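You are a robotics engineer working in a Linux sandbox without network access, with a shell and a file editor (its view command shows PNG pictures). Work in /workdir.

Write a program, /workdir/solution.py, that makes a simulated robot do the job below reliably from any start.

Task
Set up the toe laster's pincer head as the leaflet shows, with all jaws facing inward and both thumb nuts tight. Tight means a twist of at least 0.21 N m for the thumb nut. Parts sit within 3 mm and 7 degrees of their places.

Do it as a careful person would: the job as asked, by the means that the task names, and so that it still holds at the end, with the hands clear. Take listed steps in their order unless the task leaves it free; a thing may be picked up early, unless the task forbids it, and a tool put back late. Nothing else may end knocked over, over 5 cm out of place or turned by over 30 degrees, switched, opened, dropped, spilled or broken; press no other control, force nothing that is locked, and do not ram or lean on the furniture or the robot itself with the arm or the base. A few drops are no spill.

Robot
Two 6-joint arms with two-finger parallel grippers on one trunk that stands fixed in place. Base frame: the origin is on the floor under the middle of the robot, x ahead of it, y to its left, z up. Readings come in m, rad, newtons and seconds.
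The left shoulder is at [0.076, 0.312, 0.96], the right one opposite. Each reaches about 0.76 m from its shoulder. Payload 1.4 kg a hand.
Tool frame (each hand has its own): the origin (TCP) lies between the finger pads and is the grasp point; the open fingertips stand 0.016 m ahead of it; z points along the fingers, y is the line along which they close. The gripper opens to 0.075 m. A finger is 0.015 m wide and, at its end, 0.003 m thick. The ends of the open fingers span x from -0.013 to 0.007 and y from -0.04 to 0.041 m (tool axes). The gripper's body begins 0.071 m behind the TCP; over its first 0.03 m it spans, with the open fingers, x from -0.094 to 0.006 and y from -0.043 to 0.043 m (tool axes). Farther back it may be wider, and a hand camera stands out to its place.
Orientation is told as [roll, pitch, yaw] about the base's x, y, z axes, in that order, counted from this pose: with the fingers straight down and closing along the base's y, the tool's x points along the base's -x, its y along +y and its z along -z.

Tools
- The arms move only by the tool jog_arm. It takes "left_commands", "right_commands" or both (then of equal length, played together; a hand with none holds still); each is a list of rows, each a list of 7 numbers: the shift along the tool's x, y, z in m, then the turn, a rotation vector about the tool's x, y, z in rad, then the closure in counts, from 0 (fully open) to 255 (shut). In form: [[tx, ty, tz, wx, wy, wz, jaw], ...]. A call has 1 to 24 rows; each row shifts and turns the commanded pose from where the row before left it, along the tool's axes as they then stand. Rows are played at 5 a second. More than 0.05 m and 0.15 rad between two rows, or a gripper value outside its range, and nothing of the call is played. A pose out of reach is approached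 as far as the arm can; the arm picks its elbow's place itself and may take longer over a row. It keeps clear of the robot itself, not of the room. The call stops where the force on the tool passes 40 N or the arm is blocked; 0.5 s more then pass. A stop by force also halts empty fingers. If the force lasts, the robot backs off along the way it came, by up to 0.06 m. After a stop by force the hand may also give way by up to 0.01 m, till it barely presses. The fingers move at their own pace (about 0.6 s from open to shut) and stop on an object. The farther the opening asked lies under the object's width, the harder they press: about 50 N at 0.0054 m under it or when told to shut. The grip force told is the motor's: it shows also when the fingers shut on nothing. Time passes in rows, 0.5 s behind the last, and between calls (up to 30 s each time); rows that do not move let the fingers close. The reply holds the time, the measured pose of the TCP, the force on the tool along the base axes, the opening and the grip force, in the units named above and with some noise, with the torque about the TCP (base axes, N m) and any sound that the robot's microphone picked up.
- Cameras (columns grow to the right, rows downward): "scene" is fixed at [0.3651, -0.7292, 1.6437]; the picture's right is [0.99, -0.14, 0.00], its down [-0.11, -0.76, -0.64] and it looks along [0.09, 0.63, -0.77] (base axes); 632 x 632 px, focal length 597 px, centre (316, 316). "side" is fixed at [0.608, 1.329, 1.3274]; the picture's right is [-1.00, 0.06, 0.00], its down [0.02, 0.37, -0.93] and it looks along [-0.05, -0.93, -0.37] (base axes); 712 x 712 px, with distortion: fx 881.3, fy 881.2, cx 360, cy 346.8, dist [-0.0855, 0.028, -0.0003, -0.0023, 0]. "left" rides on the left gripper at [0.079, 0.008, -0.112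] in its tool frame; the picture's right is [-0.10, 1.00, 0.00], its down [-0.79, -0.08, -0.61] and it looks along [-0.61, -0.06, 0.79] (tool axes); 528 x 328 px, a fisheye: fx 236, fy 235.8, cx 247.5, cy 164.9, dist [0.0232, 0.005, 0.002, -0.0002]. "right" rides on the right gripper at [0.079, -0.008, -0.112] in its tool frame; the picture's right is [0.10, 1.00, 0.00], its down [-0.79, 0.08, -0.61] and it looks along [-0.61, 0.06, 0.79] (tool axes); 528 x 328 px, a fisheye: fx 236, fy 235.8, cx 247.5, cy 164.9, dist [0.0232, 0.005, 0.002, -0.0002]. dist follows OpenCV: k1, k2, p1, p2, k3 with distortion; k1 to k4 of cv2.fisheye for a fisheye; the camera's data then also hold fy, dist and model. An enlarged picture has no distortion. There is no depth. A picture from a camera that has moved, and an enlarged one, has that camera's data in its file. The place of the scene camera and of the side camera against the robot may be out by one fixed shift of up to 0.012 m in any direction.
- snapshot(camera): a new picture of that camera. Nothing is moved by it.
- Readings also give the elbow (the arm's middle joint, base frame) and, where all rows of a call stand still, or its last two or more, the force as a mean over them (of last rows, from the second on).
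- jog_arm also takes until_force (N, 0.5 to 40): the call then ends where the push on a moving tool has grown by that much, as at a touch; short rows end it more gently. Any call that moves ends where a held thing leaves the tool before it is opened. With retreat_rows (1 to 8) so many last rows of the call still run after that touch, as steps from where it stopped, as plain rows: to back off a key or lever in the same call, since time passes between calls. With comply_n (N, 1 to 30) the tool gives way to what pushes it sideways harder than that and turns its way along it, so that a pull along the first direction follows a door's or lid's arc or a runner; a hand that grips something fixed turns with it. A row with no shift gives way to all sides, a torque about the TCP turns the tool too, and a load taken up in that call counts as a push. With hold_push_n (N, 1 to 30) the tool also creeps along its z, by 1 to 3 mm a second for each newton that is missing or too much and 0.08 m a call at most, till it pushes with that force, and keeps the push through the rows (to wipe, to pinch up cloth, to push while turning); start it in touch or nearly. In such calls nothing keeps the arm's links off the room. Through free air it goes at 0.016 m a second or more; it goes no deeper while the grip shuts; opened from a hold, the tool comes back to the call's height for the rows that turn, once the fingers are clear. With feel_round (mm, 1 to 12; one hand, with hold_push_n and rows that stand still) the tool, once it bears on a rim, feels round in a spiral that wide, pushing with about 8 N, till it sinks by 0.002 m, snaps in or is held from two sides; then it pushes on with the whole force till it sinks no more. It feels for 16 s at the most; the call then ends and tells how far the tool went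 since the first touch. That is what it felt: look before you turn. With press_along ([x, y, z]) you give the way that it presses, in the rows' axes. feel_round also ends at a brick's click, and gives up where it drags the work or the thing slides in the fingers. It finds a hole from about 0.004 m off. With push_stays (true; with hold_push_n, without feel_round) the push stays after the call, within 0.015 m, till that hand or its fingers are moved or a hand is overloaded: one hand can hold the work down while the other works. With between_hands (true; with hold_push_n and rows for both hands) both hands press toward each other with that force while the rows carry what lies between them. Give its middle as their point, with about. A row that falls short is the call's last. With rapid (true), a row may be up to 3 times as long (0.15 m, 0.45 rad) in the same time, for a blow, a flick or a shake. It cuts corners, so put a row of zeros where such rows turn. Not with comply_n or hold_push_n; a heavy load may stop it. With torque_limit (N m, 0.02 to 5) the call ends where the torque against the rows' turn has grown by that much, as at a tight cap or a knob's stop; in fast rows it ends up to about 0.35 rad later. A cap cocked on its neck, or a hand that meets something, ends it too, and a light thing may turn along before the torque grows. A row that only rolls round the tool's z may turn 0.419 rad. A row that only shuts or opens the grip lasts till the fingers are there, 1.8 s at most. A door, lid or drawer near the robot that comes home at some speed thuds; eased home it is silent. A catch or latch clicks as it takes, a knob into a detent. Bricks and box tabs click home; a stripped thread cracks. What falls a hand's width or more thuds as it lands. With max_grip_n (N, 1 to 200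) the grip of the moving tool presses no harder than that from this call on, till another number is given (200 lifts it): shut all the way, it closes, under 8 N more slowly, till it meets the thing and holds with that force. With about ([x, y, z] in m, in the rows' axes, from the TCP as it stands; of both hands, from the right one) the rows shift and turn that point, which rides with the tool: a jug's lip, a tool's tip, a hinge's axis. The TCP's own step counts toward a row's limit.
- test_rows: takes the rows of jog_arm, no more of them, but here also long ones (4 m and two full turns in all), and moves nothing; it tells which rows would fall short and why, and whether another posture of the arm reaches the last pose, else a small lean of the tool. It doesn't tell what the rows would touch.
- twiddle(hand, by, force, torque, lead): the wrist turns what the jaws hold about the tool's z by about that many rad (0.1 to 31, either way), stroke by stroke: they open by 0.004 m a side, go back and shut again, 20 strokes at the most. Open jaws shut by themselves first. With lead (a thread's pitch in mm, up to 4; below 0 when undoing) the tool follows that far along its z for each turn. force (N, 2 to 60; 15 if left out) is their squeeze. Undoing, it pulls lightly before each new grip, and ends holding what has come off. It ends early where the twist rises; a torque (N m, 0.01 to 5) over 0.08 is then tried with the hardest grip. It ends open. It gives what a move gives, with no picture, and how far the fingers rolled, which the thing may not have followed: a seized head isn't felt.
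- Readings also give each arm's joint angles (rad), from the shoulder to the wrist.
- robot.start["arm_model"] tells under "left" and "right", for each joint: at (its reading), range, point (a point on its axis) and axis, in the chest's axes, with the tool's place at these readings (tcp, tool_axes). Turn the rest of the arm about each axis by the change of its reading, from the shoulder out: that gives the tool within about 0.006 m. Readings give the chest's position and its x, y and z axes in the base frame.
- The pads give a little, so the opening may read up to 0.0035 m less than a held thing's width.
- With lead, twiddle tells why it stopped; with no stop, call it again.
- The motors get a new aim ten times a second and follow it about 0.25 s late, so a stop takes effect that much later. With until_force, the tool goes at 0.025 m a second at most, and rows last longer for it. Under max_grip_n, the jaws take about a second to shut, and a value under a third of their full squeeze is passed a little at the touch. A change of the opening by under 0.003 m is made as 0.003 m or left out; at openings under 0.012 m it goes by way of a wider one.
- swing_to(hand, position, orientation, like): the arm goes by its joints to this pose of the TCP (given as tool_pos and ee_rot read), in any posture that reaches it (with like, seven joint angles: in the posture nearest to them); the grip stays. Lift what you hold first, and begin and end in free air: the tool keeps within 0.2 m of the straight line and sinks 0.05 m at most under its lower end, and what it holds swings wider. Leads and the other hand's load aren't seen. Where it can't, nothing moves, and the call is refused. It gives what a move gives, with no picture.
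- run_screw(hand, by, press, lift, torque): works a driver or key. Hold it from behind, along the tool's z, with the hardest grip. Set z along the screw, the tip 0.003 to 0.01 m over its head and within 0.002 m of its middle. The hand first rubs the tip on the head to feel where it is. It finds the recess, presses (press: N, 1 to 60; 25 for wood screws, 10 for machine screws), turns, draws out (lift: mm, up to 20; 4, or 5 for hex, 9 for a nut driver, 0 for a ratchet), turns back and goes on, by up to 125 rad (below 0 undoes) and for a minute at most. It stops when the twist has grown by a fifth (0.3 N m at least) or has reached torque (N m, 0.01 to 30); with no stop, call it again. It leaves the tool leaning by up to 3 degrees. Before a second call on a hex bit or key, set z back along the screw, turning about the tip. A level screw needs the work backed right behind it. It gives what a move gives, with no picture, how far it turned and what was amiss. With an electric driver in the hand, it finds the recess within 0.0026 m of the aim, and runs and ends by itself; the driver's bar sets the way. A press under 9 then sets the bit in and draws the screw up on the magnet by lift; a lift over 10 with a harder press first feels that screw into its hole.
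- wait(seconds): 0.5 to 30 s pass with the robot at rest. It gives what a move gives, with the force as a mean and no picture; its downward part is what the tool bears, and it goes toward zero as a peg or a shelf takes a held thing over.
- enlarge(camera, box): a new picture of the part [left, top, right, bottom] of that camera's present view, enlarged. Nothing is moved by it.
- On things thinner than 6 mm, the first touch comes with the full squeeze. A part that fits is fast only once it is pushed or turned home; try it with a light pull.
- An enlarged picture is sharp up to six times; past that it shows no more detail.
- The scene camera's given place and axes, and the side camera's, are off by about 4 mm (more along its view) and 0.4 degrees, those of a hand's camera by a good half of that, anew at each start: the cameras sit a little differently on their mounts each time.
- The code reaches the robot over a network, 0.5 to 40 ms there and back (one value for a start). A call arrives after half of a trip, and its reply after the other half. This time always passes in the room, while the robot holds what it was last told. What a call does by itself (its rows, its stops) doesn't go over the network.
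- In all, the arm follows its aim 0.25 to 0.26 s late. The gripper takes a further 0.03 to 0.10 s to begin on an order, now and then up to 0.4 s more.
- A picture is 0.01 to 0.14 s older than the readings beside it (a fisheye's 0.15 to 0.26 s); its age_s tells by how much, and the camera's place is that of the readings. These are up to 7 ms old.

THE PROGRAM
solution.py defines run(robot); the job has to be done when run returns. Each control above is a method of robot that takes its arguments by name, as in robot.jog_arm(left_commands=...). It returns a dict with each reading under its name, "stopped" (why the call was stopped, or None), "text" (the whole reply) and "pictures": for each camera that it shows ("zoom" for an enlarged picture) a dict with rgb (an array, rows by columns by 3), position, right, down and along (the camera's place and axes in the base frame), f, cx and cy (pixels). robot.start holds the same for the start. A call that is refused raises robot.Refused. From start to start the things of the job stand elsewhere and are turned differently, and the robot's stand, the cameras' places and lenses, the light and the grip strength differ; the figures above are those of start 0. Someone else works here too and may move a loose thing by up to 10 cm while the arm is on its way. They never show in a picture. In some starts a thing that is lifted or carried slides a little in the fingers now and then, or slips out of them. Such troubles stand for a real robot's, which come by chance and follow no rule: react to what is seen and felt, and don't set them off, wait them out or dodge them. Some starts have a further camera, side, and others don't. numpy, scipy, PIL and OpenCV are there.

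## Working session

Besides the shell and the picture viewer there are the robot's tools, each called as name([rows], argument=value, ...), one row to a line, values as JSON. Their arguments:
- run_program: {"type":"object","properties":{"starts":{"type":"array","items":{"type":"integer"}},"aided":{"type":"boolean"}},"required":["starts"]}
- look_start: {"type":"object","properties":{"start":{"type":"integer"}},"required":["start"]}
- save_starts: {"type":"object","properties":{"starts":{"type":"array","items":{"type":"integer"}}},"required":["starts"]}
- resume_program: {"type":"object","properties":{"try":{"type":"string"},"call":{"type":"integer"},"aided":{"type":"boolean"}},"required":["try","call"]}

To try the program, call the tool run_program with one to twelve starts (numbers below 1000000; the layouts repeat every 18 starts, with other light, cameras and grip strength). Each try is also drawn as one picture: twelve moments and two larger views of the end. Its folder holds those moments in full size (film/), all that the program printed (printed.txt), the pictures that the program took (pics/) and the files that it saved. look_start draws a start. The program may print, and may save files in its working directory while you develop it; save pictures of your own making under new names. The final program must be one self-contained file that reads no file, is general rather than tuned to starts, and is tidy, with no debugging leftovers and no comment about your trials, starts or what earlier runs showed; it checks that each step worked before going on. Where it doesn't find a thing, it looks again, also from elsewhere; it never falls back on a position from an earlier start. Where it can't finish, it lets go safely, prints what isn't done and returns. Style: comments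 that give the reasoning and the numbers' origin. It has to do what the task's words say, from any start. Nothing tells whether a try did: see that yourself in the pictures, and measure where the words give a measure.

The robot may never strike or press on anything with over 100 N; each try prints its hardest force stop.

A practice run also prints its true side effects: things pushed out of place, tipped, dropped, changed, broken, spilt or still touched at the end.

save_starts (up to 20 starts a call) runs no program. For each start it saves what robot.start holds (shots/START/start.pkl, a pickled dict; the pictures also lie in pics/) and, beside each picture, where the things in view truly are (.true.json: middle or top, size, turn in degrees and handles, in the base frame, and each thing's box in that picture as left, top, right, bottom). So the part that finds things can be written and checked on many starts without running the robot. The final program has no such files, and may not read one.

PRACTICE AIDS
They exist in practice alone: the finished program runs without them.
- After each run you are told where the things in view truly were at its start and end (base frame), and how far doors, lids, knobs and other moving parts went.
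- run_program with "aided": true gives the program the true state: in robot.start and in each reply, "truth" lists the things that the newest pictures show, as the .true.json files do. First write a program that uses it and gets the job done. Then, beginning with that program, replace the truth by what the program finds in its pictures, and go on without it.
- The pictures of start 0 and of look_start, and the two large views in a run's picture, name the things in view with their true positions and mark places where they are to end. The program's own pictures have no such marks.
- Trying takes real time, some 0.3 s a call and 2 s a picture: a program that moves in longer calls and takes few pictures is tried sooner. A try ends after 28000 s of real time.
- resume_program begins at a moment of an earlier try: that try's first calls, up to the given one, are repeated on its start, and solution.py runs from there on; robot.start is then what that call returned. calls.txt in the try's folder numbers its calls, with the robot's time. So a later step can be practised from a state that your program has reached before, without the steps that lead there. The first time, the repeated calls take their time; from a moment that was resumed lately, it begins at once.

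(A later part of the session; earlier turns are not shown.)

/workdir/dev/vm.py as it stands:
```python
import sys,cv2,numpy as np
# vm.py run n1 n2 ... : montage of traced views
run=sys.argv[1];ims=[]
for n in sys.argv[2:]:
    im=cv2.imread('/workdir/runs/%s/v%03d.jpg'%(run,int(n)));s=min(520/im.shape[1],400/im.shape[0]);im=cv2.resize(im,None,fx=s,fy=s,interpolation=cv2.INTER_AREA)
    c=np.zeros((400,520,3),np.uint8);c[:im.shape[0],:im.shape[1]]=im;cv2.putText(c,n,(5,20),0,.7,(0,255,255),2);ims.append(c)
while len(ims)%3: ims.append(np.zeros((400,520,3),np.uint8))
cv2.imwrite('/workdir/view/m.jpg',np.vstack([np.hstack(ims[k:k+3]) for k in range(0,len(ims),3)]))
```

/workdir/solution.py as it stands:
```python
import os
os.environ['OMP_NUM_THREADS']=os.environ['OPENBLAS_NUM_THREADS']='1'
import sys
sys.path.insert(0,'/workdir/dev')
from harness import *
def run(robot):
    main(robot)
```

```bash
cd /workdir/runs; for r in 046_start125 046_start201 046_start207; do grep -B5 -A8 -m1 'ROCK' $r/o.txt | grep -v '^      v[0-9]' | cut -c1-110 | head -13; echo; done; awk '/FILL last guide/{p=1} p{print} /#560 /{if(p)exit}' 046_start204/o.txt | grep -E 'way|load|STOP|\+' | cut -c1-130
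```

```text
    load v122 s0.78 m0.84 f0.65 n196 [-0.0 0.0 -0.1 0.0 0.3 -0.1] w47.9
    head m0.84 363 [0.8 0.7 -0.6 0.1 -0.1 0.2]
      line 1 [-0.1 0.0 -3.6 0.1 0.1 0.0] F [0 -1 -2]
    load v124 s0.76 m0.82 f0.66 n189 [-0.1 0.0 0.2 0.1 -0.1 0.1] w47.9
  ROCK #513 t610 r857
    load v125 s0.77 m0.83 f0.63 n174 [-0.0 -0.1 -0.4 0.2 0.8 -0.3] w47.9
  ROCK #516 t620 r873
    load v126 s0.78 m0.85 f0.63 n180 [-0.2 -0.1 -0.2 0.2 0.7 -0.1] w47.9
  ROCK #519 t630 r886
      line 1 [-2.8 1.5 -0.0 0.4 0.0 0.1] F [1 -0 0]
    head m0.84 410 [0.1 0.6 -0.3 0.1 -0.0 0.2]
   inspect wiper plate v127 s0.79 m0.83 f0.85 n277 [-0.0 -0.0 0.1 -0.1 -0.0 -0.5] #525 t644 r903
FILL wiper plate #525 t644 r903

    load v112 s0.72 m0.79 f0.89 n148 [0.2 -0.0 -0.9 -0.1 0.4 0.1] w48.2
    head m0.86 506 [0.1 -0.6 0.3 -0.1 -0.2 -0.1]
      line 1 [-0.4 0.3 -3.0 -0.0 -0.0 -0.0] F [-1 -0 -2]
    load v114 s0.70 m0.78 f0.91 n147 [0.0 0.1 0.2 0.1 0.1 -0.0] w48.2
  ROCK #497 t646 r866
    load v115 s0.73 m0.81 f0.88 n141 [0.1 -0.3 -0.6 -0.1 1.2 -0.5] w48.2
  ROCK #500 t655 r880
    load v116 s0.71 m0.79 f0.90 n144 [0.0 -0.1 -0.7 -0.1 1.0 -0.1] w48.2
  ROCK #503 t665 r895
      line 1 [0.6 -0.8 -0.6 -0.1 -0.2 -0.1] F [1 -0 -0]
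    head m0.86 505 [0.0 -1.4 2.0 -0.2 -0.1 -0.1]
   inspect wiper plate v117 s0.75 m0.80 f0.89 n220 [-0.1 -0.1 0.5 -0.2 0.5 -0.1] #509 t679 r912
FILL wiper plate #509 t679 r912

    load v127 s0.80 m0.87 f0.91 n161 [0.2 -0.1 -0.4 0.0 0.4 -0.1] w48.0
    head m0.87 441 [1.0 0.3 0.4 0.0 -0.2 -0.0]
      line 1 [0.3 -0.3 -2.2 0.0 0.1 0.0] F [0 0 -2]
    load v129 s0.77 m0.84 f0.91 n161 [-0.1 0.0 0.1 -0.1 -0.0 -0.0] w48.0
  ROCK #536 t689 r941
    load v130 s0.78 m0.85 f0.91 n160 [0.0 -0.1 -0.4 -0.0 0.6 -0.1] w48.0
      line 1 [0.1 -2.2 2.4 -0.2 -0.3 0.0] F [0 1 -1]
    head m0.85 601 [-0.5 0.9 0.7 0.2 -0.0 0.1]
   inspect wiper plate v131 s0.83 m0.88 f0.89 n213 [0.0 0.0 -0.0 -0.0 0.3 -0.2] #543 t702 r959
FILL wiper plate #543 t702 r959
  way wiper plate right [444 -520 750]y26T180 cost 1.8 tilt 0>0 w48 seat #543 t702 r961
    sight wiper plate v132 s0.78 m0.82 f0.92 n260 [0.3 -0.3 -0.7 -0.1 0.1 -0.1]
      line 1 [-0.4 0.2 -0.9 -0.2 -0.1 -0.2] F [-0 0 0]

  way last guide right [424 -622 740]y2 cost 0.1 tilt 10>10 w54 seat #427 t571 r803
    load v087 s0.83 m0.89 f0.94 n201 [-0.1 0.1 -1.5 0.5 0.1 -0.0] w53.6
  way last guide right held cost 0.0 tilt 10>10 w54 seat #437 t587 r819
      STOP#438 jog_arm stopped in row 12 (right hand): the held thing left the tool; the commanded pose is now the measured one
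    + last guide [477 -337 754]y-61T90 v089 s0.73 m0.82 f0.94 n123
  way last guide right [477 -337 754]y-61T90 cost 15.3 tilt 0>0 w54 stop [479 -390 754]y0T90 #450 t600 r845
    load v091 s0.76 m0.80 f0.92 n257 [0.4 0.3 -0.2 -0.2 0.2 -0.2] w53.6
  way last guide right held cost 13.6 tilt 1>0 w54 stop [479 -390 754]y0T90 #458 t618 r868
    load v092 s0.78 m0.82 f0.94 n305 [0.0 0.1 0.1 -0.1 0.3 -0.1] w53.6
  way last guide right [478 -390 754]y0T90 cost 10.6 tilt 20>20 w54 stop [479 50 754]y0T90 #466 t633 r895
    load v094 s0.78 m0.82 f0.92 n300 [-1.4 0.2 0.7 0.2 -0.1 -0.1] w53.2
  way last guide right held cost 10.0 tilt 20>20 w54 stop [479 50 754]y0T90 #476 t651 r918
      STOP#477 jog_arm stopped in row 21 (right hand): the held thing left the tool; the commanded pose is now the measured one
    + last guide [464 62 767]y43T90 v096 s0.77 m0.88 f0.83 n110
  way last guide left [464 62 767]y43T90 cost 10.4 tilt 10>10 w28 stop [473 63 767]y135T90 #490 t672 r955
  way last guide left [437 90 766]y-137T90 cost 12.0 tilt 10>10 w28 stop [447 37 767]y-45T90 #503 t694 r986
    load v099 s0.83 m0.89 f0.90 n218 [-0.1 -0.5 -0.6 -0.0 0.1 0.0] w27.3
  way last guide left held cost 10.3 tilt 10>10 w28 stop [447 37 767]y-45T90 #514 t715 r1009
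    load v100 s0.82 m0.88 f0.92 n218 [0.1 0.0 -0.1 -0.0 0.1 0.1] w27.3
  way last guide right [447 37 767]y-45T90 cost 7.1 tilt 10>10 w28 stop [460 -371 767]y180T90 #523 t731 r1034
    load v102 s0.83 m0.90 f0.93 n182 [-0.8 0.3 -0.1 -0.0 0.1 0.0] w27.3
  way last guide right held cost 6.2 tilt 10>10 w28 stop [460 -371 767]y180T90 #542 t759 r1060
    load v103 s0.80 m0.87 f0.60 n182 [-0.1 0.0 0.1 0.0 -0.2 -0.1] w27.3
  way last guide right [462 -371 767]y180T90 cost 3.0 tilt 30>60 w28 seat #550 t775 r1088
    load v105 s0.73 m0.81 f0.95 n134 [-0.1 -0.1 -0.8 -0.2 -0.6 -0.1] w27.3
  way last guide right held cost 3.7 tilt 31>60 w28 seat #559 t788 r1101
      STOP#560 jog_arm stopped in row 6 (right hand): the held thing left the tool; the commanded pose is now the measured one
```

```bash
cd /workdir/dev; python3 vm.py 046_start201 230 231 232 233 244 245 250 251
```

```text
(no output)
```

View /workdir/view/m.jpg

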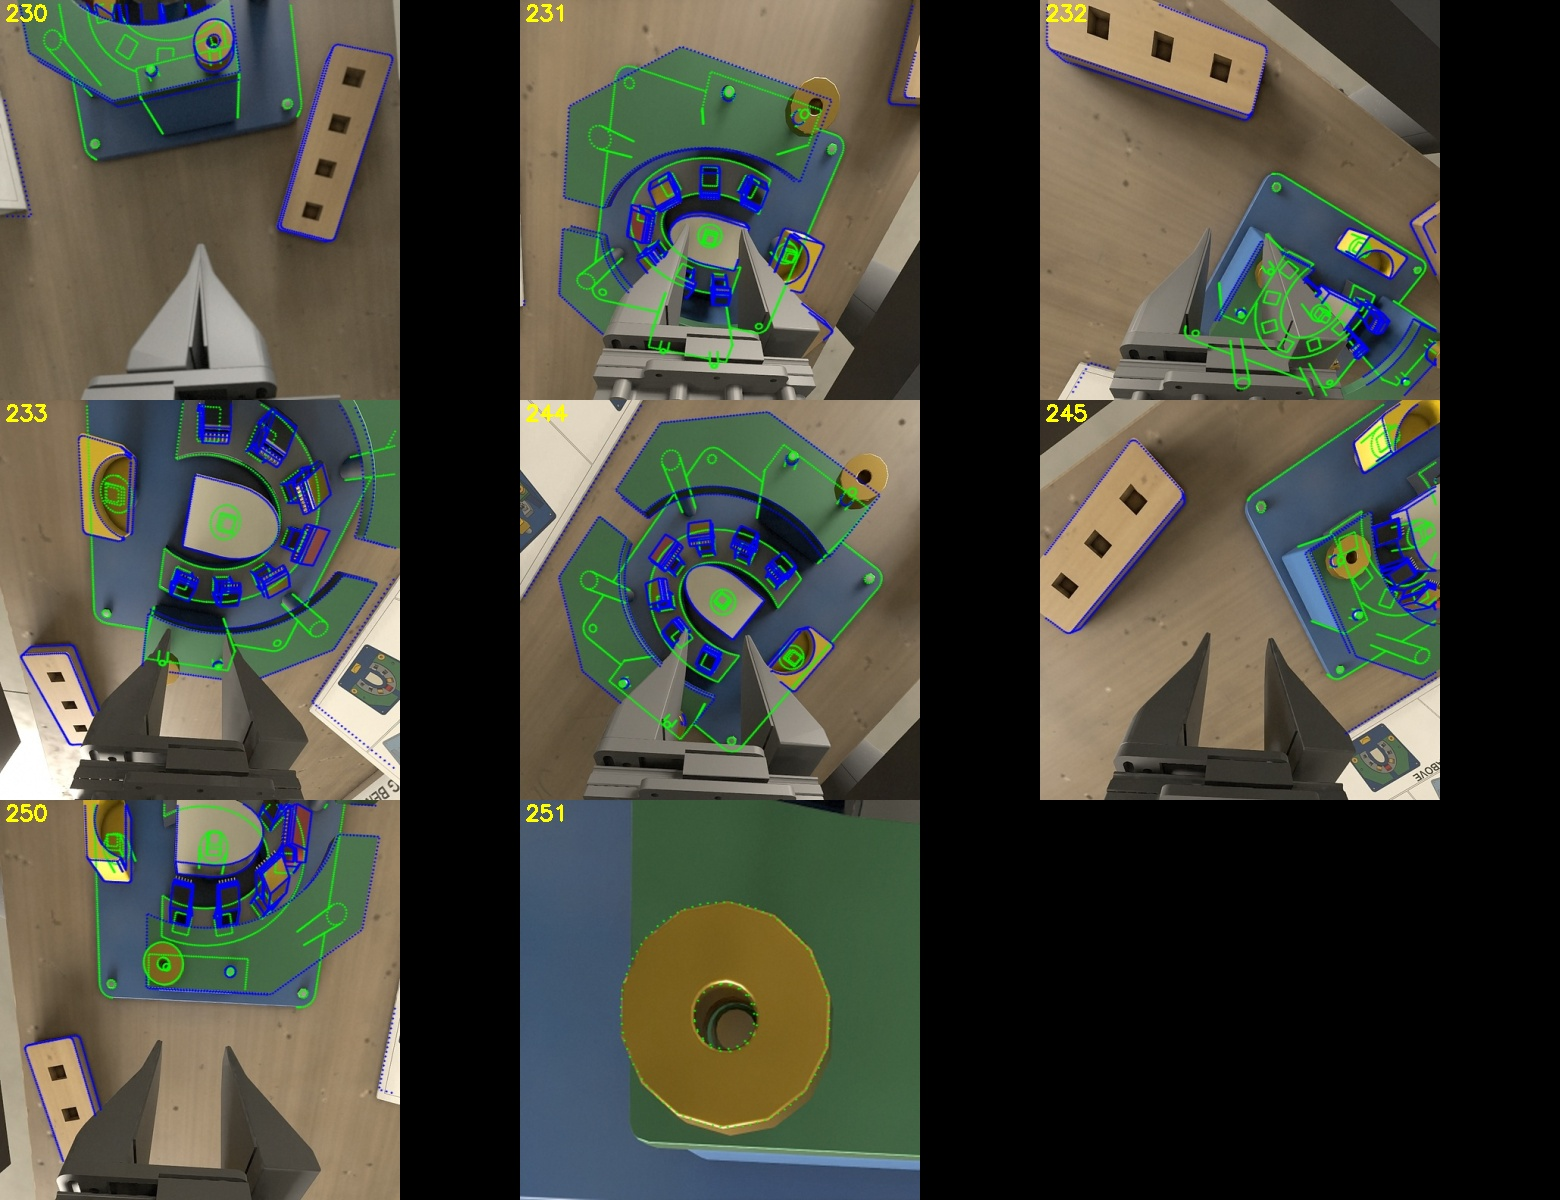

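```bash
cd /workdir; wc -l src/*.py; cat dev/ed.py; cat dev/brief.sh; cat dev/build.py
```

```text
   267 src/a_geom.py
   104 src/b_models.py
   197 src/c_vision.py
   392 src/d_arm.py
   172 src/e_kit.py
   376 src/f_plan.py
   333 src/g_world.py
   604 src/h_job.py
  2445 total
def sub(p,old,new):
    p='/workdir/src/'+p if '/' not in p else p
    s=open(p).read();assert s.count(old)>=1,(p,old);open(p,'w').write(s.replace(old,new))
def cut(p,a,b,new):
    """replace from the start of a up to (not including) b; b None = end of file"""
    p='/workdir/src/'+p if '/' not in p else p
    s=open(p).read();i=s.index(a);j=len(s) if b is None else s.index(b,i+1);open(p,'w').write(s[:i]+new+s[j:])
#!/bin/bash
# setbacks and outcome of runs
for d in "$@"; do echo "== $d"; grep -E 'Setback|STOP|SHORT|SOUND|PUSH|ROCK|SHED|NO WAY|Not done|set up|END|Traceback|Error|prove|^FILL' /workdir/runs/$d/o.txt | cut -c1-130 | awk '/^FILL/{f=$0;next}{if(f){print f;f=""};print}'; done
import glob,sys
def build(out='/workdir/dev/core.py',extra=''):
    s=''.join(open(f).read() for f in sorted(glob.glob('/workdir/src/[a-z]_*.py')))
    open(out,'w').write(s+extra)
if __name__=='__main__':
    build()
    if len(sys.argv)>1 and sys.argv[1]=='final': build('/workdir/solution.py')
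```

```bash
cd /workdir; cat src/h_job.py
```

```text
# ================================================================ the job

class Setback(Exception):
    """A step did not work out; the job looks at how things stand and plans anew."""


GRIP_FORCE = 50         # N, to carry a part
DRAG_FORCE = 2          # N, on the top of a part that weighs less than a third of that
BENCH_FRICTION = 0.5
TIGHT = 0.33            # N m over the idle reading: the 0.21 asked for, and four times the readings' noise
PITCH = 1.25 * MM       # the studs are M8


class Job:
    def __init__(self, robot):
        self.robot, self.world = robot, World(robot)
        self.arms = self.world.arms
        self.gauge = None
        self.freed = Counter()      # for each kind: how often it was tried to free one ahead of its turn
        self.homes = {arm: self.home_for(arm) for arm in self.arms}

    # ---- getting about

    def home_for(self, arm):
        """The posture to wait in: swung outward, to where it hides least of the bench from the scene camera."""
        bench = np.mgrid[0.2:0.75:0.03, -0.6:0.6:0.03, BENCH:1].reshape(3, -1).T
        eye = self.world.cameras[0].pose[:3, 3]
        return min((tucked(swing) for swing in (-1.15, -1.5, -1.85, -2.2, -0.8)),
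                   key=lambda joints: hidden(bench, eye, arm.body(joints)).sum() // 8)

    def relief(self, but=None, wary=False):
        return Relief(self.world.solids(but), UNKNOWN if wary else BENCH)

    @staticmethod
    def travel(arm, joints, relief):
        path = None if joints is None else route(arm, joints, relief)
        if path is None:
            raise Setback(f'no way for the {arm.side} arm')
        if not arm.follow(path, 0.04):
            raise Setback(f'the {arm.side} arm was held up')

    @staticmethod
    def rise(arm, relief):
        """Up to where the fingers have room to open all the way."""
        ways = ways_out(arm, arm.joints, relief, OPEN, must=True)
        if ways and len(ways[0][1]) > 1 and not arm.follow(ways[0][1], 0.03):
            raise Setback(f'the {arm.side} arm was held up')

    def park(self, but=None, wary=False):
        for arm in self.arms:
            if arm is not but and abs(arm.joints - self.homes[arm]).max() > 0.15:
                self.travel(arm, self.homes[arm], self.relief(wary=wary))

    @staticmethod
    def viewpoints(arm, target, near, far, relief):
        """Postures, clear of everything, in which the hand camera has the target in its middle."""
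        n = 800
        R = (Rotation.from_rotvec(RANDOM.normal(0, 0.45, (n, 3)) * [1, 1, 0])
             * Rotation.from_rotvec(np.outer(RANDOM.uniform(-np.pi, np.pi, n), EZ))).as_matrix() @ DOWN
        T = np.tile(np.eye(4), (n, 1, 1))
        T[:, :3, :3] = R
        # Aimed a little above the picture's middle, where the fingers are not in the way.
        ahead = apply(arm.mount, np.outer(RANDOM.uniform(near, far, n), unit(np.array([0, -0.25, 1]))))
        T[:, :3, 3] = target - (R @ ahead[..., None])[..., 0]
        joints = arm.joints_for(T)
        joints = joints[(arm.slack(joints) > 0.15) & (R[:, 2, 2] < -0.4)]
        return joints[free(arm, joints, relief, (30, 30))]

    def go_and_look(self, target, radius, near, far):
        """A hand camera's picture of that place, steeply from above; each call finds another viewpoint."""
        relief, plain = self.relief(wary=True), self.relief()
        for arm in sorted(self.arms, key=lambda arm: norm(target - shoulder(arm.side))):
            joints = self.viewpoints(arm, target, near, far, relief)
            eyes = (arm.tool_at(joints) @ arm.mount)[:, :3, 3]
            costs = 2 * plain.hides(target, eyes) - unit(eyes - target)[:, 2] + RANDOM.uniform(0, 0.3, len(eyes))
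            if len(joints):
                self.park(but=arm, wary=True)
                self.travel(arm, joints[costs.argmin()], relief)
                return arm.look(target, radius)
        return None

    # ---- taking stock

    def cameras_in_turn(self):
        """For the head and the leaflet, which are large: the fixed cameras, first as things are and then
        with the arms out of their way, and at last the hand cameras, turned to the bench's middle."""
        yield from self.world.cameras
        self.park(wary=True)
        yield from self.world.cameras
        for arm in self.arms:
            self.park(but=arm, wary=True)
            self.travel(arm, tucked(0.5), self.relief(wary=True))
            yield arm

    def find_fixtures(self):
        world, best = self.world, Fit(np.eye(4))
        for camera in self.cameras_in_turn():
            best = max(best, world.find_head(camera), key=lambda fit: fit.match)
            if best.match > 0.65:
                break
        if best.match < 0.4:
            raise Setback('the pincer head is nowhere to be seen')
        world.head = Thing(HEAD, frame(rot_z(heading(best.pose)), (*best.pose[:2, 3], BENCH)))
        # Till it is seen, the leaflet is taken to stand as near as it could: against the head's back.
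        world.leaflet = Thing(LEAFLET, world.head.pose @ level(140, 0, 0))
        world.things = [world.head, world.leaflet]
        for camera in self.cameras_in_turn():
            if world.sight_leaflet(camera):
                break

    def gauge_arm(self, arm):
        """Looks at the head from postures as unlike each other as can be; tells how many bore fruit."""
        world, relief = self.world, self.relief(wary=True)
        self.park(but=arm, wary=True)
        choice = self.viewpoints(arm, world.head.middle, 0.22, 0.4, relief)
        tour = [choice[norm(choice - choice.mean(0)).argmin()]] if len(choice) else []
        while 0 < len(tour) < 9:
            tour.append(choice[norm(choice[:, None] - np.array(tour)).min(1).argmax()])
        seen = 0
        while tour:
            joints = tour.pop(norm(np.array(tour) - arm.joints).argmin() if seen else 0)
            try:
                self.travel(arm, joints, relief)
            except Setback:
                continue
            view = arm.look(world.head.middle, 0.19)
            # The readings may be 6 degrees out: some 50 mm at this distance.
            fit = view and world.sight_head(view, *((60, 8) if seen == 0 else (30, 4) if seen < 3 else (12, 1.5)))
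            if fit and fit.match > 0.4:
                seen += 1
                self.gauge.add(arm, view, fit)
                world.head.pose = self.gauge.head
                view.pose = arm.tool @ arm.camera_on_tool()
                world.learn_bench_colour(view)
        return seen

    def survey(self):
        world = self.world
        self.find_fixtures()
        self.gauge = Gauge(self.arms, world.head.pose)
        for arm in self.arms:
            seen = self.gauge_arm(arm)
            if seen < 6 and seen + self.gauge_arm(arm) < 4:
                raise Setback(f'the {arm.side} arm could not be gauged')
        self.park(wary=True)
        for camera in world.cameras:
            world.anchor(camera)
        any(world.sight_leaflet(camera) for camera in world.cameras)
        self.search()

    def search(self):
        """Looks for all that is missing: with the scene camera, and then close up from place to place."""
        world = self.world
        from_afar = int(bool(world.leads))
        for look in range(15):
            if not world.missing():
                break
            try:
                # Where a thing was lost is looked at first: only a hand camera can tell how it has fallen.
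                if look == from_afar:
                    self.park(wary=True)
                    view = world.cameras[0].whole()
                else:
                    view = self.go_and_look(world.likeliest_place(), 0.2, 0.22, 0.32)
            except Setback:
                continue
            if view:
                world.scan(view)
        world.leads = []

    def recheck(self):
        """Forgets the loose things that are plainly no longer where they were."""
        world = self.world
        self.park(wary=True)
        for thing in [t for t in world.things if t.kind not in (HEAD, LEAFLET) and not t.seat]:
            fit = world.sight(world.cameras[0], thing)
            if fit.score < SURE and world.in_plain_view(world.cameras[0], thing):
                world.forget(thing)

    # ---- choosing

    def outlook(self, thing, cleared):
        """The relief when the thing's turn has come; cleared: without the parts that will have left the bench."""
        world = self.world
        earlier = world.seats[:[seat.kind for seat in world.seats].index(thing.kind)]
        gone = [seat.kind for seat in earlier if cleared]
        return Relief([(seat.kind.solid, world.head.pose @ seat.pose) for seat in earlier if not seat.thing]
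                      + [(t.kind.solid, t.pose) for t in world.things if t is not thing and (t.seat or t.kind not in gone)])

    def ways(self, things, seat):
        """The first move of the best way to bring one of the things to the seat, or None. A thing of
        another kind is only taken to where it can wait for its own."""
        world, later = self.world, None
        if things[0].kind is not seat.kind:
            later, T = self.outlook(things[0], False), inv(world.head.pose) @ things[0].pose
            seat = max((seat for seat in world.seats if seat.kind is things[0].kind),
                       key=lambda seat: seat.pose[2, 2] * T[2, 2] - norm((seat.pose - T)[:3, 3]))
        goal, reliefs = seat.goal(world.head.pose), {thing: self.relief(thing) for thing in things}
        moves = [] if later else [plan(self.arms, thing, goal, reliefs[thing]) for thing in things]
        # A stop can't win against a direct move that costs less than the stop and two fair grips.
        if min([move.cost for move in moves if move], default=np.inf) > STOP_COST + 1.5:
            moves += [plan(self.arms, thing, goal, relief, stops_for(thing, later or relief, world.ground(), goal), later)
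                      for thing, relief in reliefs.items()]
        return min(filter(None, moves), key=lambda move: move.cost, default=None)

    def foresee(self, seat):
        """A move that frees a part which the filled head would shut in, or which is hard to get at anyway."""
        for thing in self.world.things:
            if thing.kind.grips and not thing.seat and self.freed[thing.kind] < 8:
                relief = self.relief(thing)
                now, then = (pick_cost(self.arms, thing.kind, thing.pose, r) for r in (relief, self.outlook(thing, True)))
                if then > AWKWARD:
                    self.freed[thing.kind] += thing.kind is not seat.kind
                    move = plan_push(self.arms, thing, relief, self.relief(), min(now, 9)) if now > AWKWARD else None
                    move = move or (self.ways([thing], seat) if now < then - 1 else None)
                    if move:
                        return move
        return None

    def choose(self, seat):
        goal = self.world.head.pose @ seat.pose
        things = [t for t in self.world.things if t.kind is seat.kind and not t.seat]
        # A plate that lies the wrong way up for this side is the other side's.
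        things = [t for t in things if seat.kind is not PLATE or t.pose[2, 2] * goal[2, 2] > 0] or things
        if not things:
            raise Setback(f'no {seat.kind.name} is to be seen')
        move = (self.foresee(seat) or self.ways(things, seat)
                or plan_push(self.arms, things[0], self.relief(things[0]), self.relief(), 9))
        if move is None:
            self.world.forget(things[0])    # a closer look may show that it lies otherwise
            raise Setback(f'no grip takes the {seat.kind.name} to its place')
        return move

    # ---- pushing

    def push(self, move):
        arm, thing, world = move.arm, move.thing, self.world
        relief, start, way = self.relief(), move.start, unit(move.stroke)
        self.park(but=arm)
        self.rise(arm, relief)
        arm.open_to(move.opening, max_grip_n=10)
        self.travel(arm, arm.solve(backed(start, APPROACH), 0), relief)
        fit = world.sight(arm, thing)
        if fit.score > FOUND:
            start = shifted(start, gap(fit.pose, thing.pose, thing.kind.solid.middle)[:3])
        if arm.line(shifted(start, 2 * MM * EZ)):
            arm.settle(start, TIP, within=1.2, care=(1, 1, 1), tries=6)
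            if move.drags:
                arm.sink(shifted(start, -10 * MM * EZ), TIP)
                start, press, away = arm.tool, DRAG_FORCE, EZ
            else:
                start, press, away = shifted(start, PUSH_GAP * way), 0, -way
                arm.line(start)
            # Unbraced, the soft wrist would give way and ride up over the thing.
            arm.thrust = BENCH_FRICTION * (thing.kind.weight + press) * way - press * EZ
            arm.line(shifted(start, move.stroke), pace=0.006)
            arm.bear(np.zeros(3))
            arm.line(shifted(arm.tool, 0.01 * away))
        arm.line(backed(arm.tool, APPROACH))
        # Where it has really got to has to be seen anew.
        thing.pose = move.end
        world.forget(thing)
        self.search()

    # ---- picking

    def pick(self, move):
        arm, thing, world = move.arm, move.thing, self.world
        kind, relief = thing.kind, self.relief()
        thing.pose = move.start
        self.park(but=arm)
        self.rise(arm, relief)
        arm.open_to(move.width + TO_PICK)
        self.travel(arm, arm.solve(backed(thing.pose @ move.grip, APPROACH), 0), relief)
        fit = world.sight(arm, thing, all_turns=True)
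        if fit.score < SURE:
            world.forget(thing)
            raise Setback(f'the {kind.name} is not where it was')
        moved, thing.pose = gap(fit.pose, thing.pose, kind.solid.middle), fit.pose
        if norm(moved[:3]) > 12 * MM or norm(moved[3:]) > 12 * DEG:
            raise Setback(f'the {kind.name} lies otherwise than was thought')
        tool = thing.pose @ move.grip
        if norm(moved[:3]) > 2 * MM or norm(moved[3:]) > 2 * DEG:
            arm.line(backed(tool, APPROACH - 0.008), rest=0)
        there = arm.line(shifted(tool, 2 * MM * EZ))
        if there:
            arm.settle(tool, (0, 0, 0.01), within=1.2, care=(1, 1, 1), tries=8)
            there = norm(gap(tool, arm.tool)[:3]) < 5 * MM
        if there:
            arm.open_to(0, max_grip_n=GRIP_FORCE)
        # The pads give, so that the opening reads some 1.5 mm less than the part.
        if not there or abs(arm.width + 1.5 * MM - move.width) > 4 * MM:
            arm.open_to(max(arm.width, move.width) + TO_PICK)
            arm.line(backed(arm.tool, APPROACH))
            raise Setback(f'the fingers missed the {kind.name}')
        # Shutting squares the part up between the pads.
        grip, pinch = inv(arm.tool) @ thing.pose, apply(move.grip, (0, 0, 0.008))
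        square = Rotation.from_matrix(swing_onto(grip[:3, :3] @ move.grip[:3, 1], EY)).as_rotvec()
        arm.grip = nudged(grip, np.r_[0, -apply(grip, pinch)[1], 0, square], apply(grip, pinch))
< truncated lines 302-305 >
...0 * MM:
            arm.line(shifted(arm.tool, 10 * MM * EX))       # or it would scrape up along the trunk

    def sight_load(self, arm):
        """How the load sits in the fingers; False if that can't be made out. Between the pads it can only
        slide and swing."""
        if not arm.still_holds():
            raise Setback(f'the {arm.load.kind.name} has slipped out')
        thing, tool, world = arm.load, arm.tool, self.world
        kind, T = thing.kind, tool @ arm.grip
        middle = apply(T, kind.solid.middle)
        view = arm.look(middle, kind.solid.radius + 0.015)
        if view is None:
            return True
        prior = leeway([2.5, 0.7, 2.5], [1, 4, 1], tool[:3, :3], tool[:3, 3] - middle)
        screens = world.screens(view, thing)
        fits = [world.judge(view, kind, refine(view, kind.solid, T, prior, screens, 3), screens)]
        # A pose that shows few edges, as a plate seen edge-on, fits nearly anything.
        if fits[0].score < 0.55 or fits[0].points < 100:
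            for swing in sorted(range(-72, 73, 6), key=abs):
                slides = [tool @ nudged(arm.grip, np.array([x * MM, 0, z * MM, 0, swing * DEG, 0]), 0.008 * EZ)
                          for x in (-5, 0, 5) for z in (-5, 0, 5, 10)]
                fits.append(world.spot(view, kind, slides, 1.5, thing, prior, keep=1))
                if swing >= 12 and any(fit.match > 0.7 and fit.points > 100 for fit in fits):
                    break
        fit = max(fits, key=lambda fit: fit.score * fit.points ** 0.3 * (1.15 if fit is fits[0] else 1))
        if fit.score > 0.15:
            arm.grip = inv(tool) @ fit.pose
        return fit.score > 0.15

    # ---- placing

    @staticmethod
    def let_go(arm, pose, spare):
        thing, tool = arm.load, arm.tool
        arm.bear(np.zeros(3))
        arm.open_to(arm.held_width + spare)
        thing.pose = pose
        if not arm.line(backed(tool, APPROACH)):
            arm.line(shifted(tool, LIFT * EZ))

    def put_down(self, move):
        arm = move.arm
        self.travel(arm, arm.solve(shifted(move.end, LIFT * EZ) @ inv(arm.grip), 0), self.relief())
        self.sight_load(arm)
        tool = move.end @ inv(arm.grip)
        if not arm.line(shifted(tool, 4 * MM * EZ)):
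            raise Setback(f'the {move.thing.kind.name} could not be put down')
        arm.settle(shifted(tool, 3 * MM * EZ), arm.grip[:3, 3], within=1.5, tries=3)
        arm.line(shifted(arm.tool, (tool[2, 3] - arm.tool[2, 3] - 1 * MM) * EZ))
        self.let_go(arm, shifted(move.end, (arm.tool @ arm.grip - move.end)[:3, 3] * [1, 1, 0]), TO_PICK)

    def shed(self, arm):
        """Gets a part out of the hand that is too askew to be stood anywhere."""
        thing, relief = arm.load, self.relief()
        tool = plan_shed(arm, relief, self.world.ground())
        if tool is None:
            raise Setback(f'there is no room to put the {thing.kind.name} down')
        self.travel(arm, arm.solve(shifted(tool, LIFT * EZ), 0), relief)
        arm.line(tool)
        self.let_go(arm, arm.tool @ arm.grip, TO_PICK)
        self.world.forget(thing)

    def head_nearby(self, arm):
        """The head's pose as this hand has it here, which takes out what the gauge left over."""
        view = arm.look(apply(arm.tool, (0.01, 0, 0.05)), 0.13)
        fit = self.world.sight_head(view, 1.5, 0.3)
        return fit.pose if fit.match > 0.3 else self.world.head.pose

    def insert(self, move, seat):
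        """Brings the part over its seat by eye and lowers it; where it stands on the rim instead of going
        in, lifts it and tries again, farther and farther round the place that it seemed to be."""
        arm, world = move.arm, self.world
        place, head = inv(world.head.pose) @ shifted(move.end, -seat.stands * EZ), world.head.pose

        def tool_for(height, aside=np.zeros(6)):
            return nudged(shifted(head @ place, height * EZ), aside) @ inv(arm.grip)

        def miss():
            return gap(arm.tool @ arm.grip, head @ place)

        self.travel(arm, arm.solve(tool_for(seat.depth + 12 * MM), 0), self.relief())
        for trial in range(10):
            # A sunflower's pattern covers the ground evenly; the chamfers forgive about 1.5 mm.
            r = np.sqrt(max(trial - 1, 0))
            aside = r * np.array([np.cos(2.4 * trial) * MM, np.sin(2.4 * trial) * MM, 0, 0, 0, (-1) ** trial * 0.7 * DEG])
            for height, within in ((4 * MM, 1.2), (2 * MM, 0.7)):
                if not self.sight_load(arm):
                    raise Setback(f'the {seat.kind.name} has swung out of sight')
                head = self.head_nearby(arm)
                goal = tool_for(seat.depth + height, aside)
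                if trial and not self.relief().clear(arm_points(arm, arm.joints_for(goal)[None], arm.width), (0, -1.5))[0]:
                    raise Setback(f'the {seat.kind.name} has slid too far in the fingers')
                if norm(gap(goal, arm.tool)[:3]) > 5 * MM and not arm.line(goal):
                    raise Setback(f'the {seat.kind.name} did not get over its place')
                arm.settle(goal, arm.grip[:3, 3], within)
            arm.sink(tool_for(seat.entered - 3 * MM, aside), arm.grip[:3, 3])
            self.sight_load(arm)
            head = self.head_nearby(arm)
            if miss()[2] < seat.entered and norm(miss()[:2]) < 2.5 * MM and norm(miss()[3:]) < 8 * DEG:
                break
            arm.line(shifted(arm.tool, (seat.depth + 6 * MM - miss()[2]) * EZ))
        else:
            raise Setback(f'the {seat.kind.name} does not go into its place')
        if seat.kind is NUT:
            self.start_thread(arm, head @ place)
        else:
            arm.line(shifted(arm.tool, -(miss()[2] + 0.5 * MM) * EZ), pace=0.008)
        # The other parts drop the last bit by themselves; a plate's weight hangs to one side and jams it.
        for _ in range(3 * (seat.kind is PLATE)):
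            self.sight_load(arm)
            if miss()[2] < 1.5 * MM:
                break
            self.rock(arm, tool_for(-3 * MM), (head @ place)[:3, 3])
        self.let_go(arm, move.end, TO_LET_GO)
        self.inspect(move.thing, seat, arm)

    @staticmethod
    def rock(arm, tool, pivot):
        """Tilts round in a spiral, out to 3 degrees and back. A plate jams on its pegs at a tilt
        of about 2 degrees, and slides on each time that it passes level."""
        turn = np.linspace(0, 6 * np.pi, 40)
        tilts = 3 * DEG * np.sin(turn / 6)[:, None] * np.c_[np.cos(turn), np.sin(turn)]
        path = arm.joints_for(np.array([nudged(tool, np.r_[0, 0, 0, tilt, 0], pivot) for tilt in tilts]))
        arm.follow(path[arm.slack(path) > -0.01], 0.008)

    def inspect(self, thing, seat, arm=None):
        """Is the part in its seat? Where the first look leaves a doubt, looks again from elsewhere."""
        world, kind = self.world, thing.kind
        radius, place, fit = max(kind.solid.radius + 0.02, 0.09), world.head.pose @ seat.pose, Fit(thing.pose)
        for look in range(3):
            view = arm.look(thing.middle, radius) if arm and not look else self.go_and_look(thing.middle, radius, 0.16, 0.26)
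            if view is None:
                continue
            head = world.sight_head(view, 1.5, 0.3)
            if head.match > 0.3:
                view.pose = world.head.pose @ inv(head.pose) @ view.pose
            # Once on its peg or in its socket, it can only be too high or, a pincer, face the wrong way.
            screens = world.screens(view, thing)
            fit = max((world.judge(view, kind, refine(view, kind.solid, shifted(place @ level(0, 0, 0, turn), height * MM * EZ),
                                                      leeway([0.3, 0.3, 4], 1), screens), screens)
                       for turn in (0, 180)[:1 + (kind in PINCERS)] for height in (0, 3, 6, 10, 14)), key=lambda fit: fit.match)
            thing.pose = fit.pose if fit.match > 0.5 else thing.pose
            if fit.match > 0.5 and fit.points > 40 and seat.holds(inv(world.head.pose) @ fit.pose):
                thing.seat, seat.thing = seat, thing
                return
        thing.seat = seat.thing = None
        seat.tight = False
        if fit.match < 0.5:
            world.forget(thing)
        raise Setback(f'the {kind.name} does not sit in its place')

    # ---- the thumb nuts

    def start_thread(self, arm, nut):
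        """Up to half a turn in the grip that brought the nut, so that it is on the thread when let go."""
        path = arm.joints_for(np.array([nudged(arm.tool, np.array([0, 0, -MM, 0, 0, -a * DEG]), nut[:3, 3])
                                        for a in range(0, 181, 10)]))
        path = path[:np.argmin(np.r_[arm.slack(path) > 0.1, False])]
        points = [arm_points(arm, arm.joints_for(backed(arm.tool_at(path), by)), arm.width + TO_LET_GO)
                  for by in (-MM, APPROACH)]
        fine = np.isfinite(points[1]).all((1, 2)) & self.relief().clear(np.nan_to_num(np.concatenate(points, 1)), Relief.TIGHT)
        path = path[:np.argmin(np.r_[fine, False])]
        if len(path) > 1:
            arm.follow(path, 0.02, torque_limit=0.2)

    def tighten(self, seat):
        """Runs the nut down stroke by stroke in a light grip, which slips before the thread could strip."""
        world, thing, width = self.world, seat.thing, NUT.grips.widths[0]
        arm, stroke = plan_stroke(self.arms, world.head.pose @ seat.pose, self.relief(thing))
        if arm is None:
            raise Setback('no hand can turn the thumb nut')
        height = max((inv(world.head.pose @ seat.pose) @ thing.pose)[2, 3], 0)
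        self.park(but=arm)
        self.rise(arm, self.relief())
        arm.open_to(width + TO_PICK)
        tool = shifted(world.head.pose @ seat.pose, height * EZ) @ stroke[0]
        self.travel(arm, arm.solve(backed(tool, APPROACH), 0), self.relief())
        nut = self.head_nearby(arm) @ seat.pose
        sweep = (len(stroke) - 1) / len(NUT.alike)
        if not arm.line(shifted(nut, height * EZ) @ stroke[0]):
            raise Setback('the fingers did not get to the thumb nut')
        # A turn and a half more than the height calls for leaves room for strokes that fall short.
        for _ in range(int((height / PITCH + 1.5) / sweep) + 4):
            path = arm.joints_for(shifted(nut, height * EZ) @ stroke)
            arm.settle(arm.tool_at(path[0]), (0, 0, 0.008), within=1.2, tries=3)
            arm.open_to(0, max_grip_n=30)
            if abs(arm.width + 1.5 * MM - width) > 4 * MM:      # the nut is not between the fingers
                arm.open_to(width + TO_PICK)
                break
            ran_free = arm.follow(path, 0.031, rest=0, torque_limit=0.15)
            height = max(height - PITCH * sweep * ran_free, 0)
            self.turn_back(arm, path)
            if (not ran_free or height == 0) and self.prove_tight(arm, nut @ stroke[0], nut[:3, 3], height):
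                seat.tight = True
                break
        arm.line(backed(arm.tool, APPROACH))
        self.inspect(thing, seat, arm)
        if not seat.tight:
            raise Setback('the thumb nut has not come tight')

    @staticmethod
    def turn_back(arm, path):
        arm.open_to(NUT.grips.widths[0] + TO_PICK)
        if not arm.follow(path[norm(path - arm.joints).argmin()::-1], 0.031, rest=0):
            raise Setback(f'the {arm.side} arm was held up')

    def prove_tight(self, arm, tool, axis, height):
        """Turns on by 2 degrees at a time, and reads the twist against that of the same turn with open
        fingers, which is the joints' friction. Lets go at once where it is enough."""
        path = arm.joints_for(np.array([nudged(tool, np.array([0, 0, height, 0, 0, -a * DEG]), axis) for a in range(0, 45, 2)]))

        def twist(k):
            arm.play([arm.aim + path[k] - path[k - 1]], rest=0)
            return (arm.reply[arm.side + '_torque'] + np.cross(arm.tool[:3, 3] - axis, arm.reply[arm.side + '_force']))[2]
        idle = np.mean([twist(k) for k in range(1, 5)][1:])
        arm.open_to(0, max_grip_n=45)
        for k in range(5, len(path)):
            if twist(k) - idle > TIGHT:
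                arm.open_to(NUT.grips.widths[0] + TO_PICK)
                return True
        self.turn_back(arm, path)
        return False

    # ---- the whole

    def advance(self, seat):
        """One move toward having the seat done."""
        if seat.thing:
            return self.tighten(seat)
        arm = next((arm for arm in self.arms if arm.load), None)
        if arm is None:
            move = self.choose(seat)
            arm = move.arm
            if isinstance(move, Push):
                arm.trying = move.start
                return self.push(move)
            arm.trying = move.start @ move.grip
            self.pick(move)
        move = self.ways([arm.load], seat) if self.sight_load(arm) else None
        if move is None:
            self.shed(arm)
            raise Setback(f'the {seat.kind.name} was held in a way that leads nowhere')
        arm.trying = move.end @ move.grip
        if move.last:
            self.insert(move, seat)
        else:
            self.put_down(move)

    def recover(self):
        world = self.world
        for arm in self.arms:
            if arm.trying is not None:
                arm.failures.append(arm.trying)
            arm.trying = None
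            if arm.load:
                arm.rest()
                arm.load.pose = arm.tool @ arm.grip
                if not arm.still_holds():
                    world.forget(arm.load)
                    arm.load = None
        if not any(arm.load for arm in self.arms):
            self.recheck()
            self.search()

    def attempt(self, step, *arguments):
        """Tells whether the step went through."""
        try:
            step(*arguments)
            return True
        except (Setback, self.robot.Refused) as setback:
            print(f'Setback: {setback}.')
            return False

    def fill(self, seat):
        setbacks = 0
        for _ in range(40):
            if not self.attempt(self.advance, seat):
                setbacks += 1
                self.attempt(self.recover)
            for arm in self.arms:
                arm.trying = None
            if seat.done or setbacks == 15:
                break
        return seat.done

    def run(self):
        # The leaflet's order is binding, so the work ends at the first step that can't be done.
        if self.attempt(self.survey) or self.attempt(self.survey):
            all(self.fill(seat) for seat in self.world.seats)
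        for arm in self.arms:
            if arm.load:
                self.attempt(self.shed, arm)
        self.attempt(self.park)
        undone = [seat.kind.name for seat in self.world.seats if not seat.done]
        print('Not done: ' + ', '.join(undone) + '.' if undone else 'The head is set up and both thumb nuts are tight.')


def run(robot):
    Job(robot).run()
```

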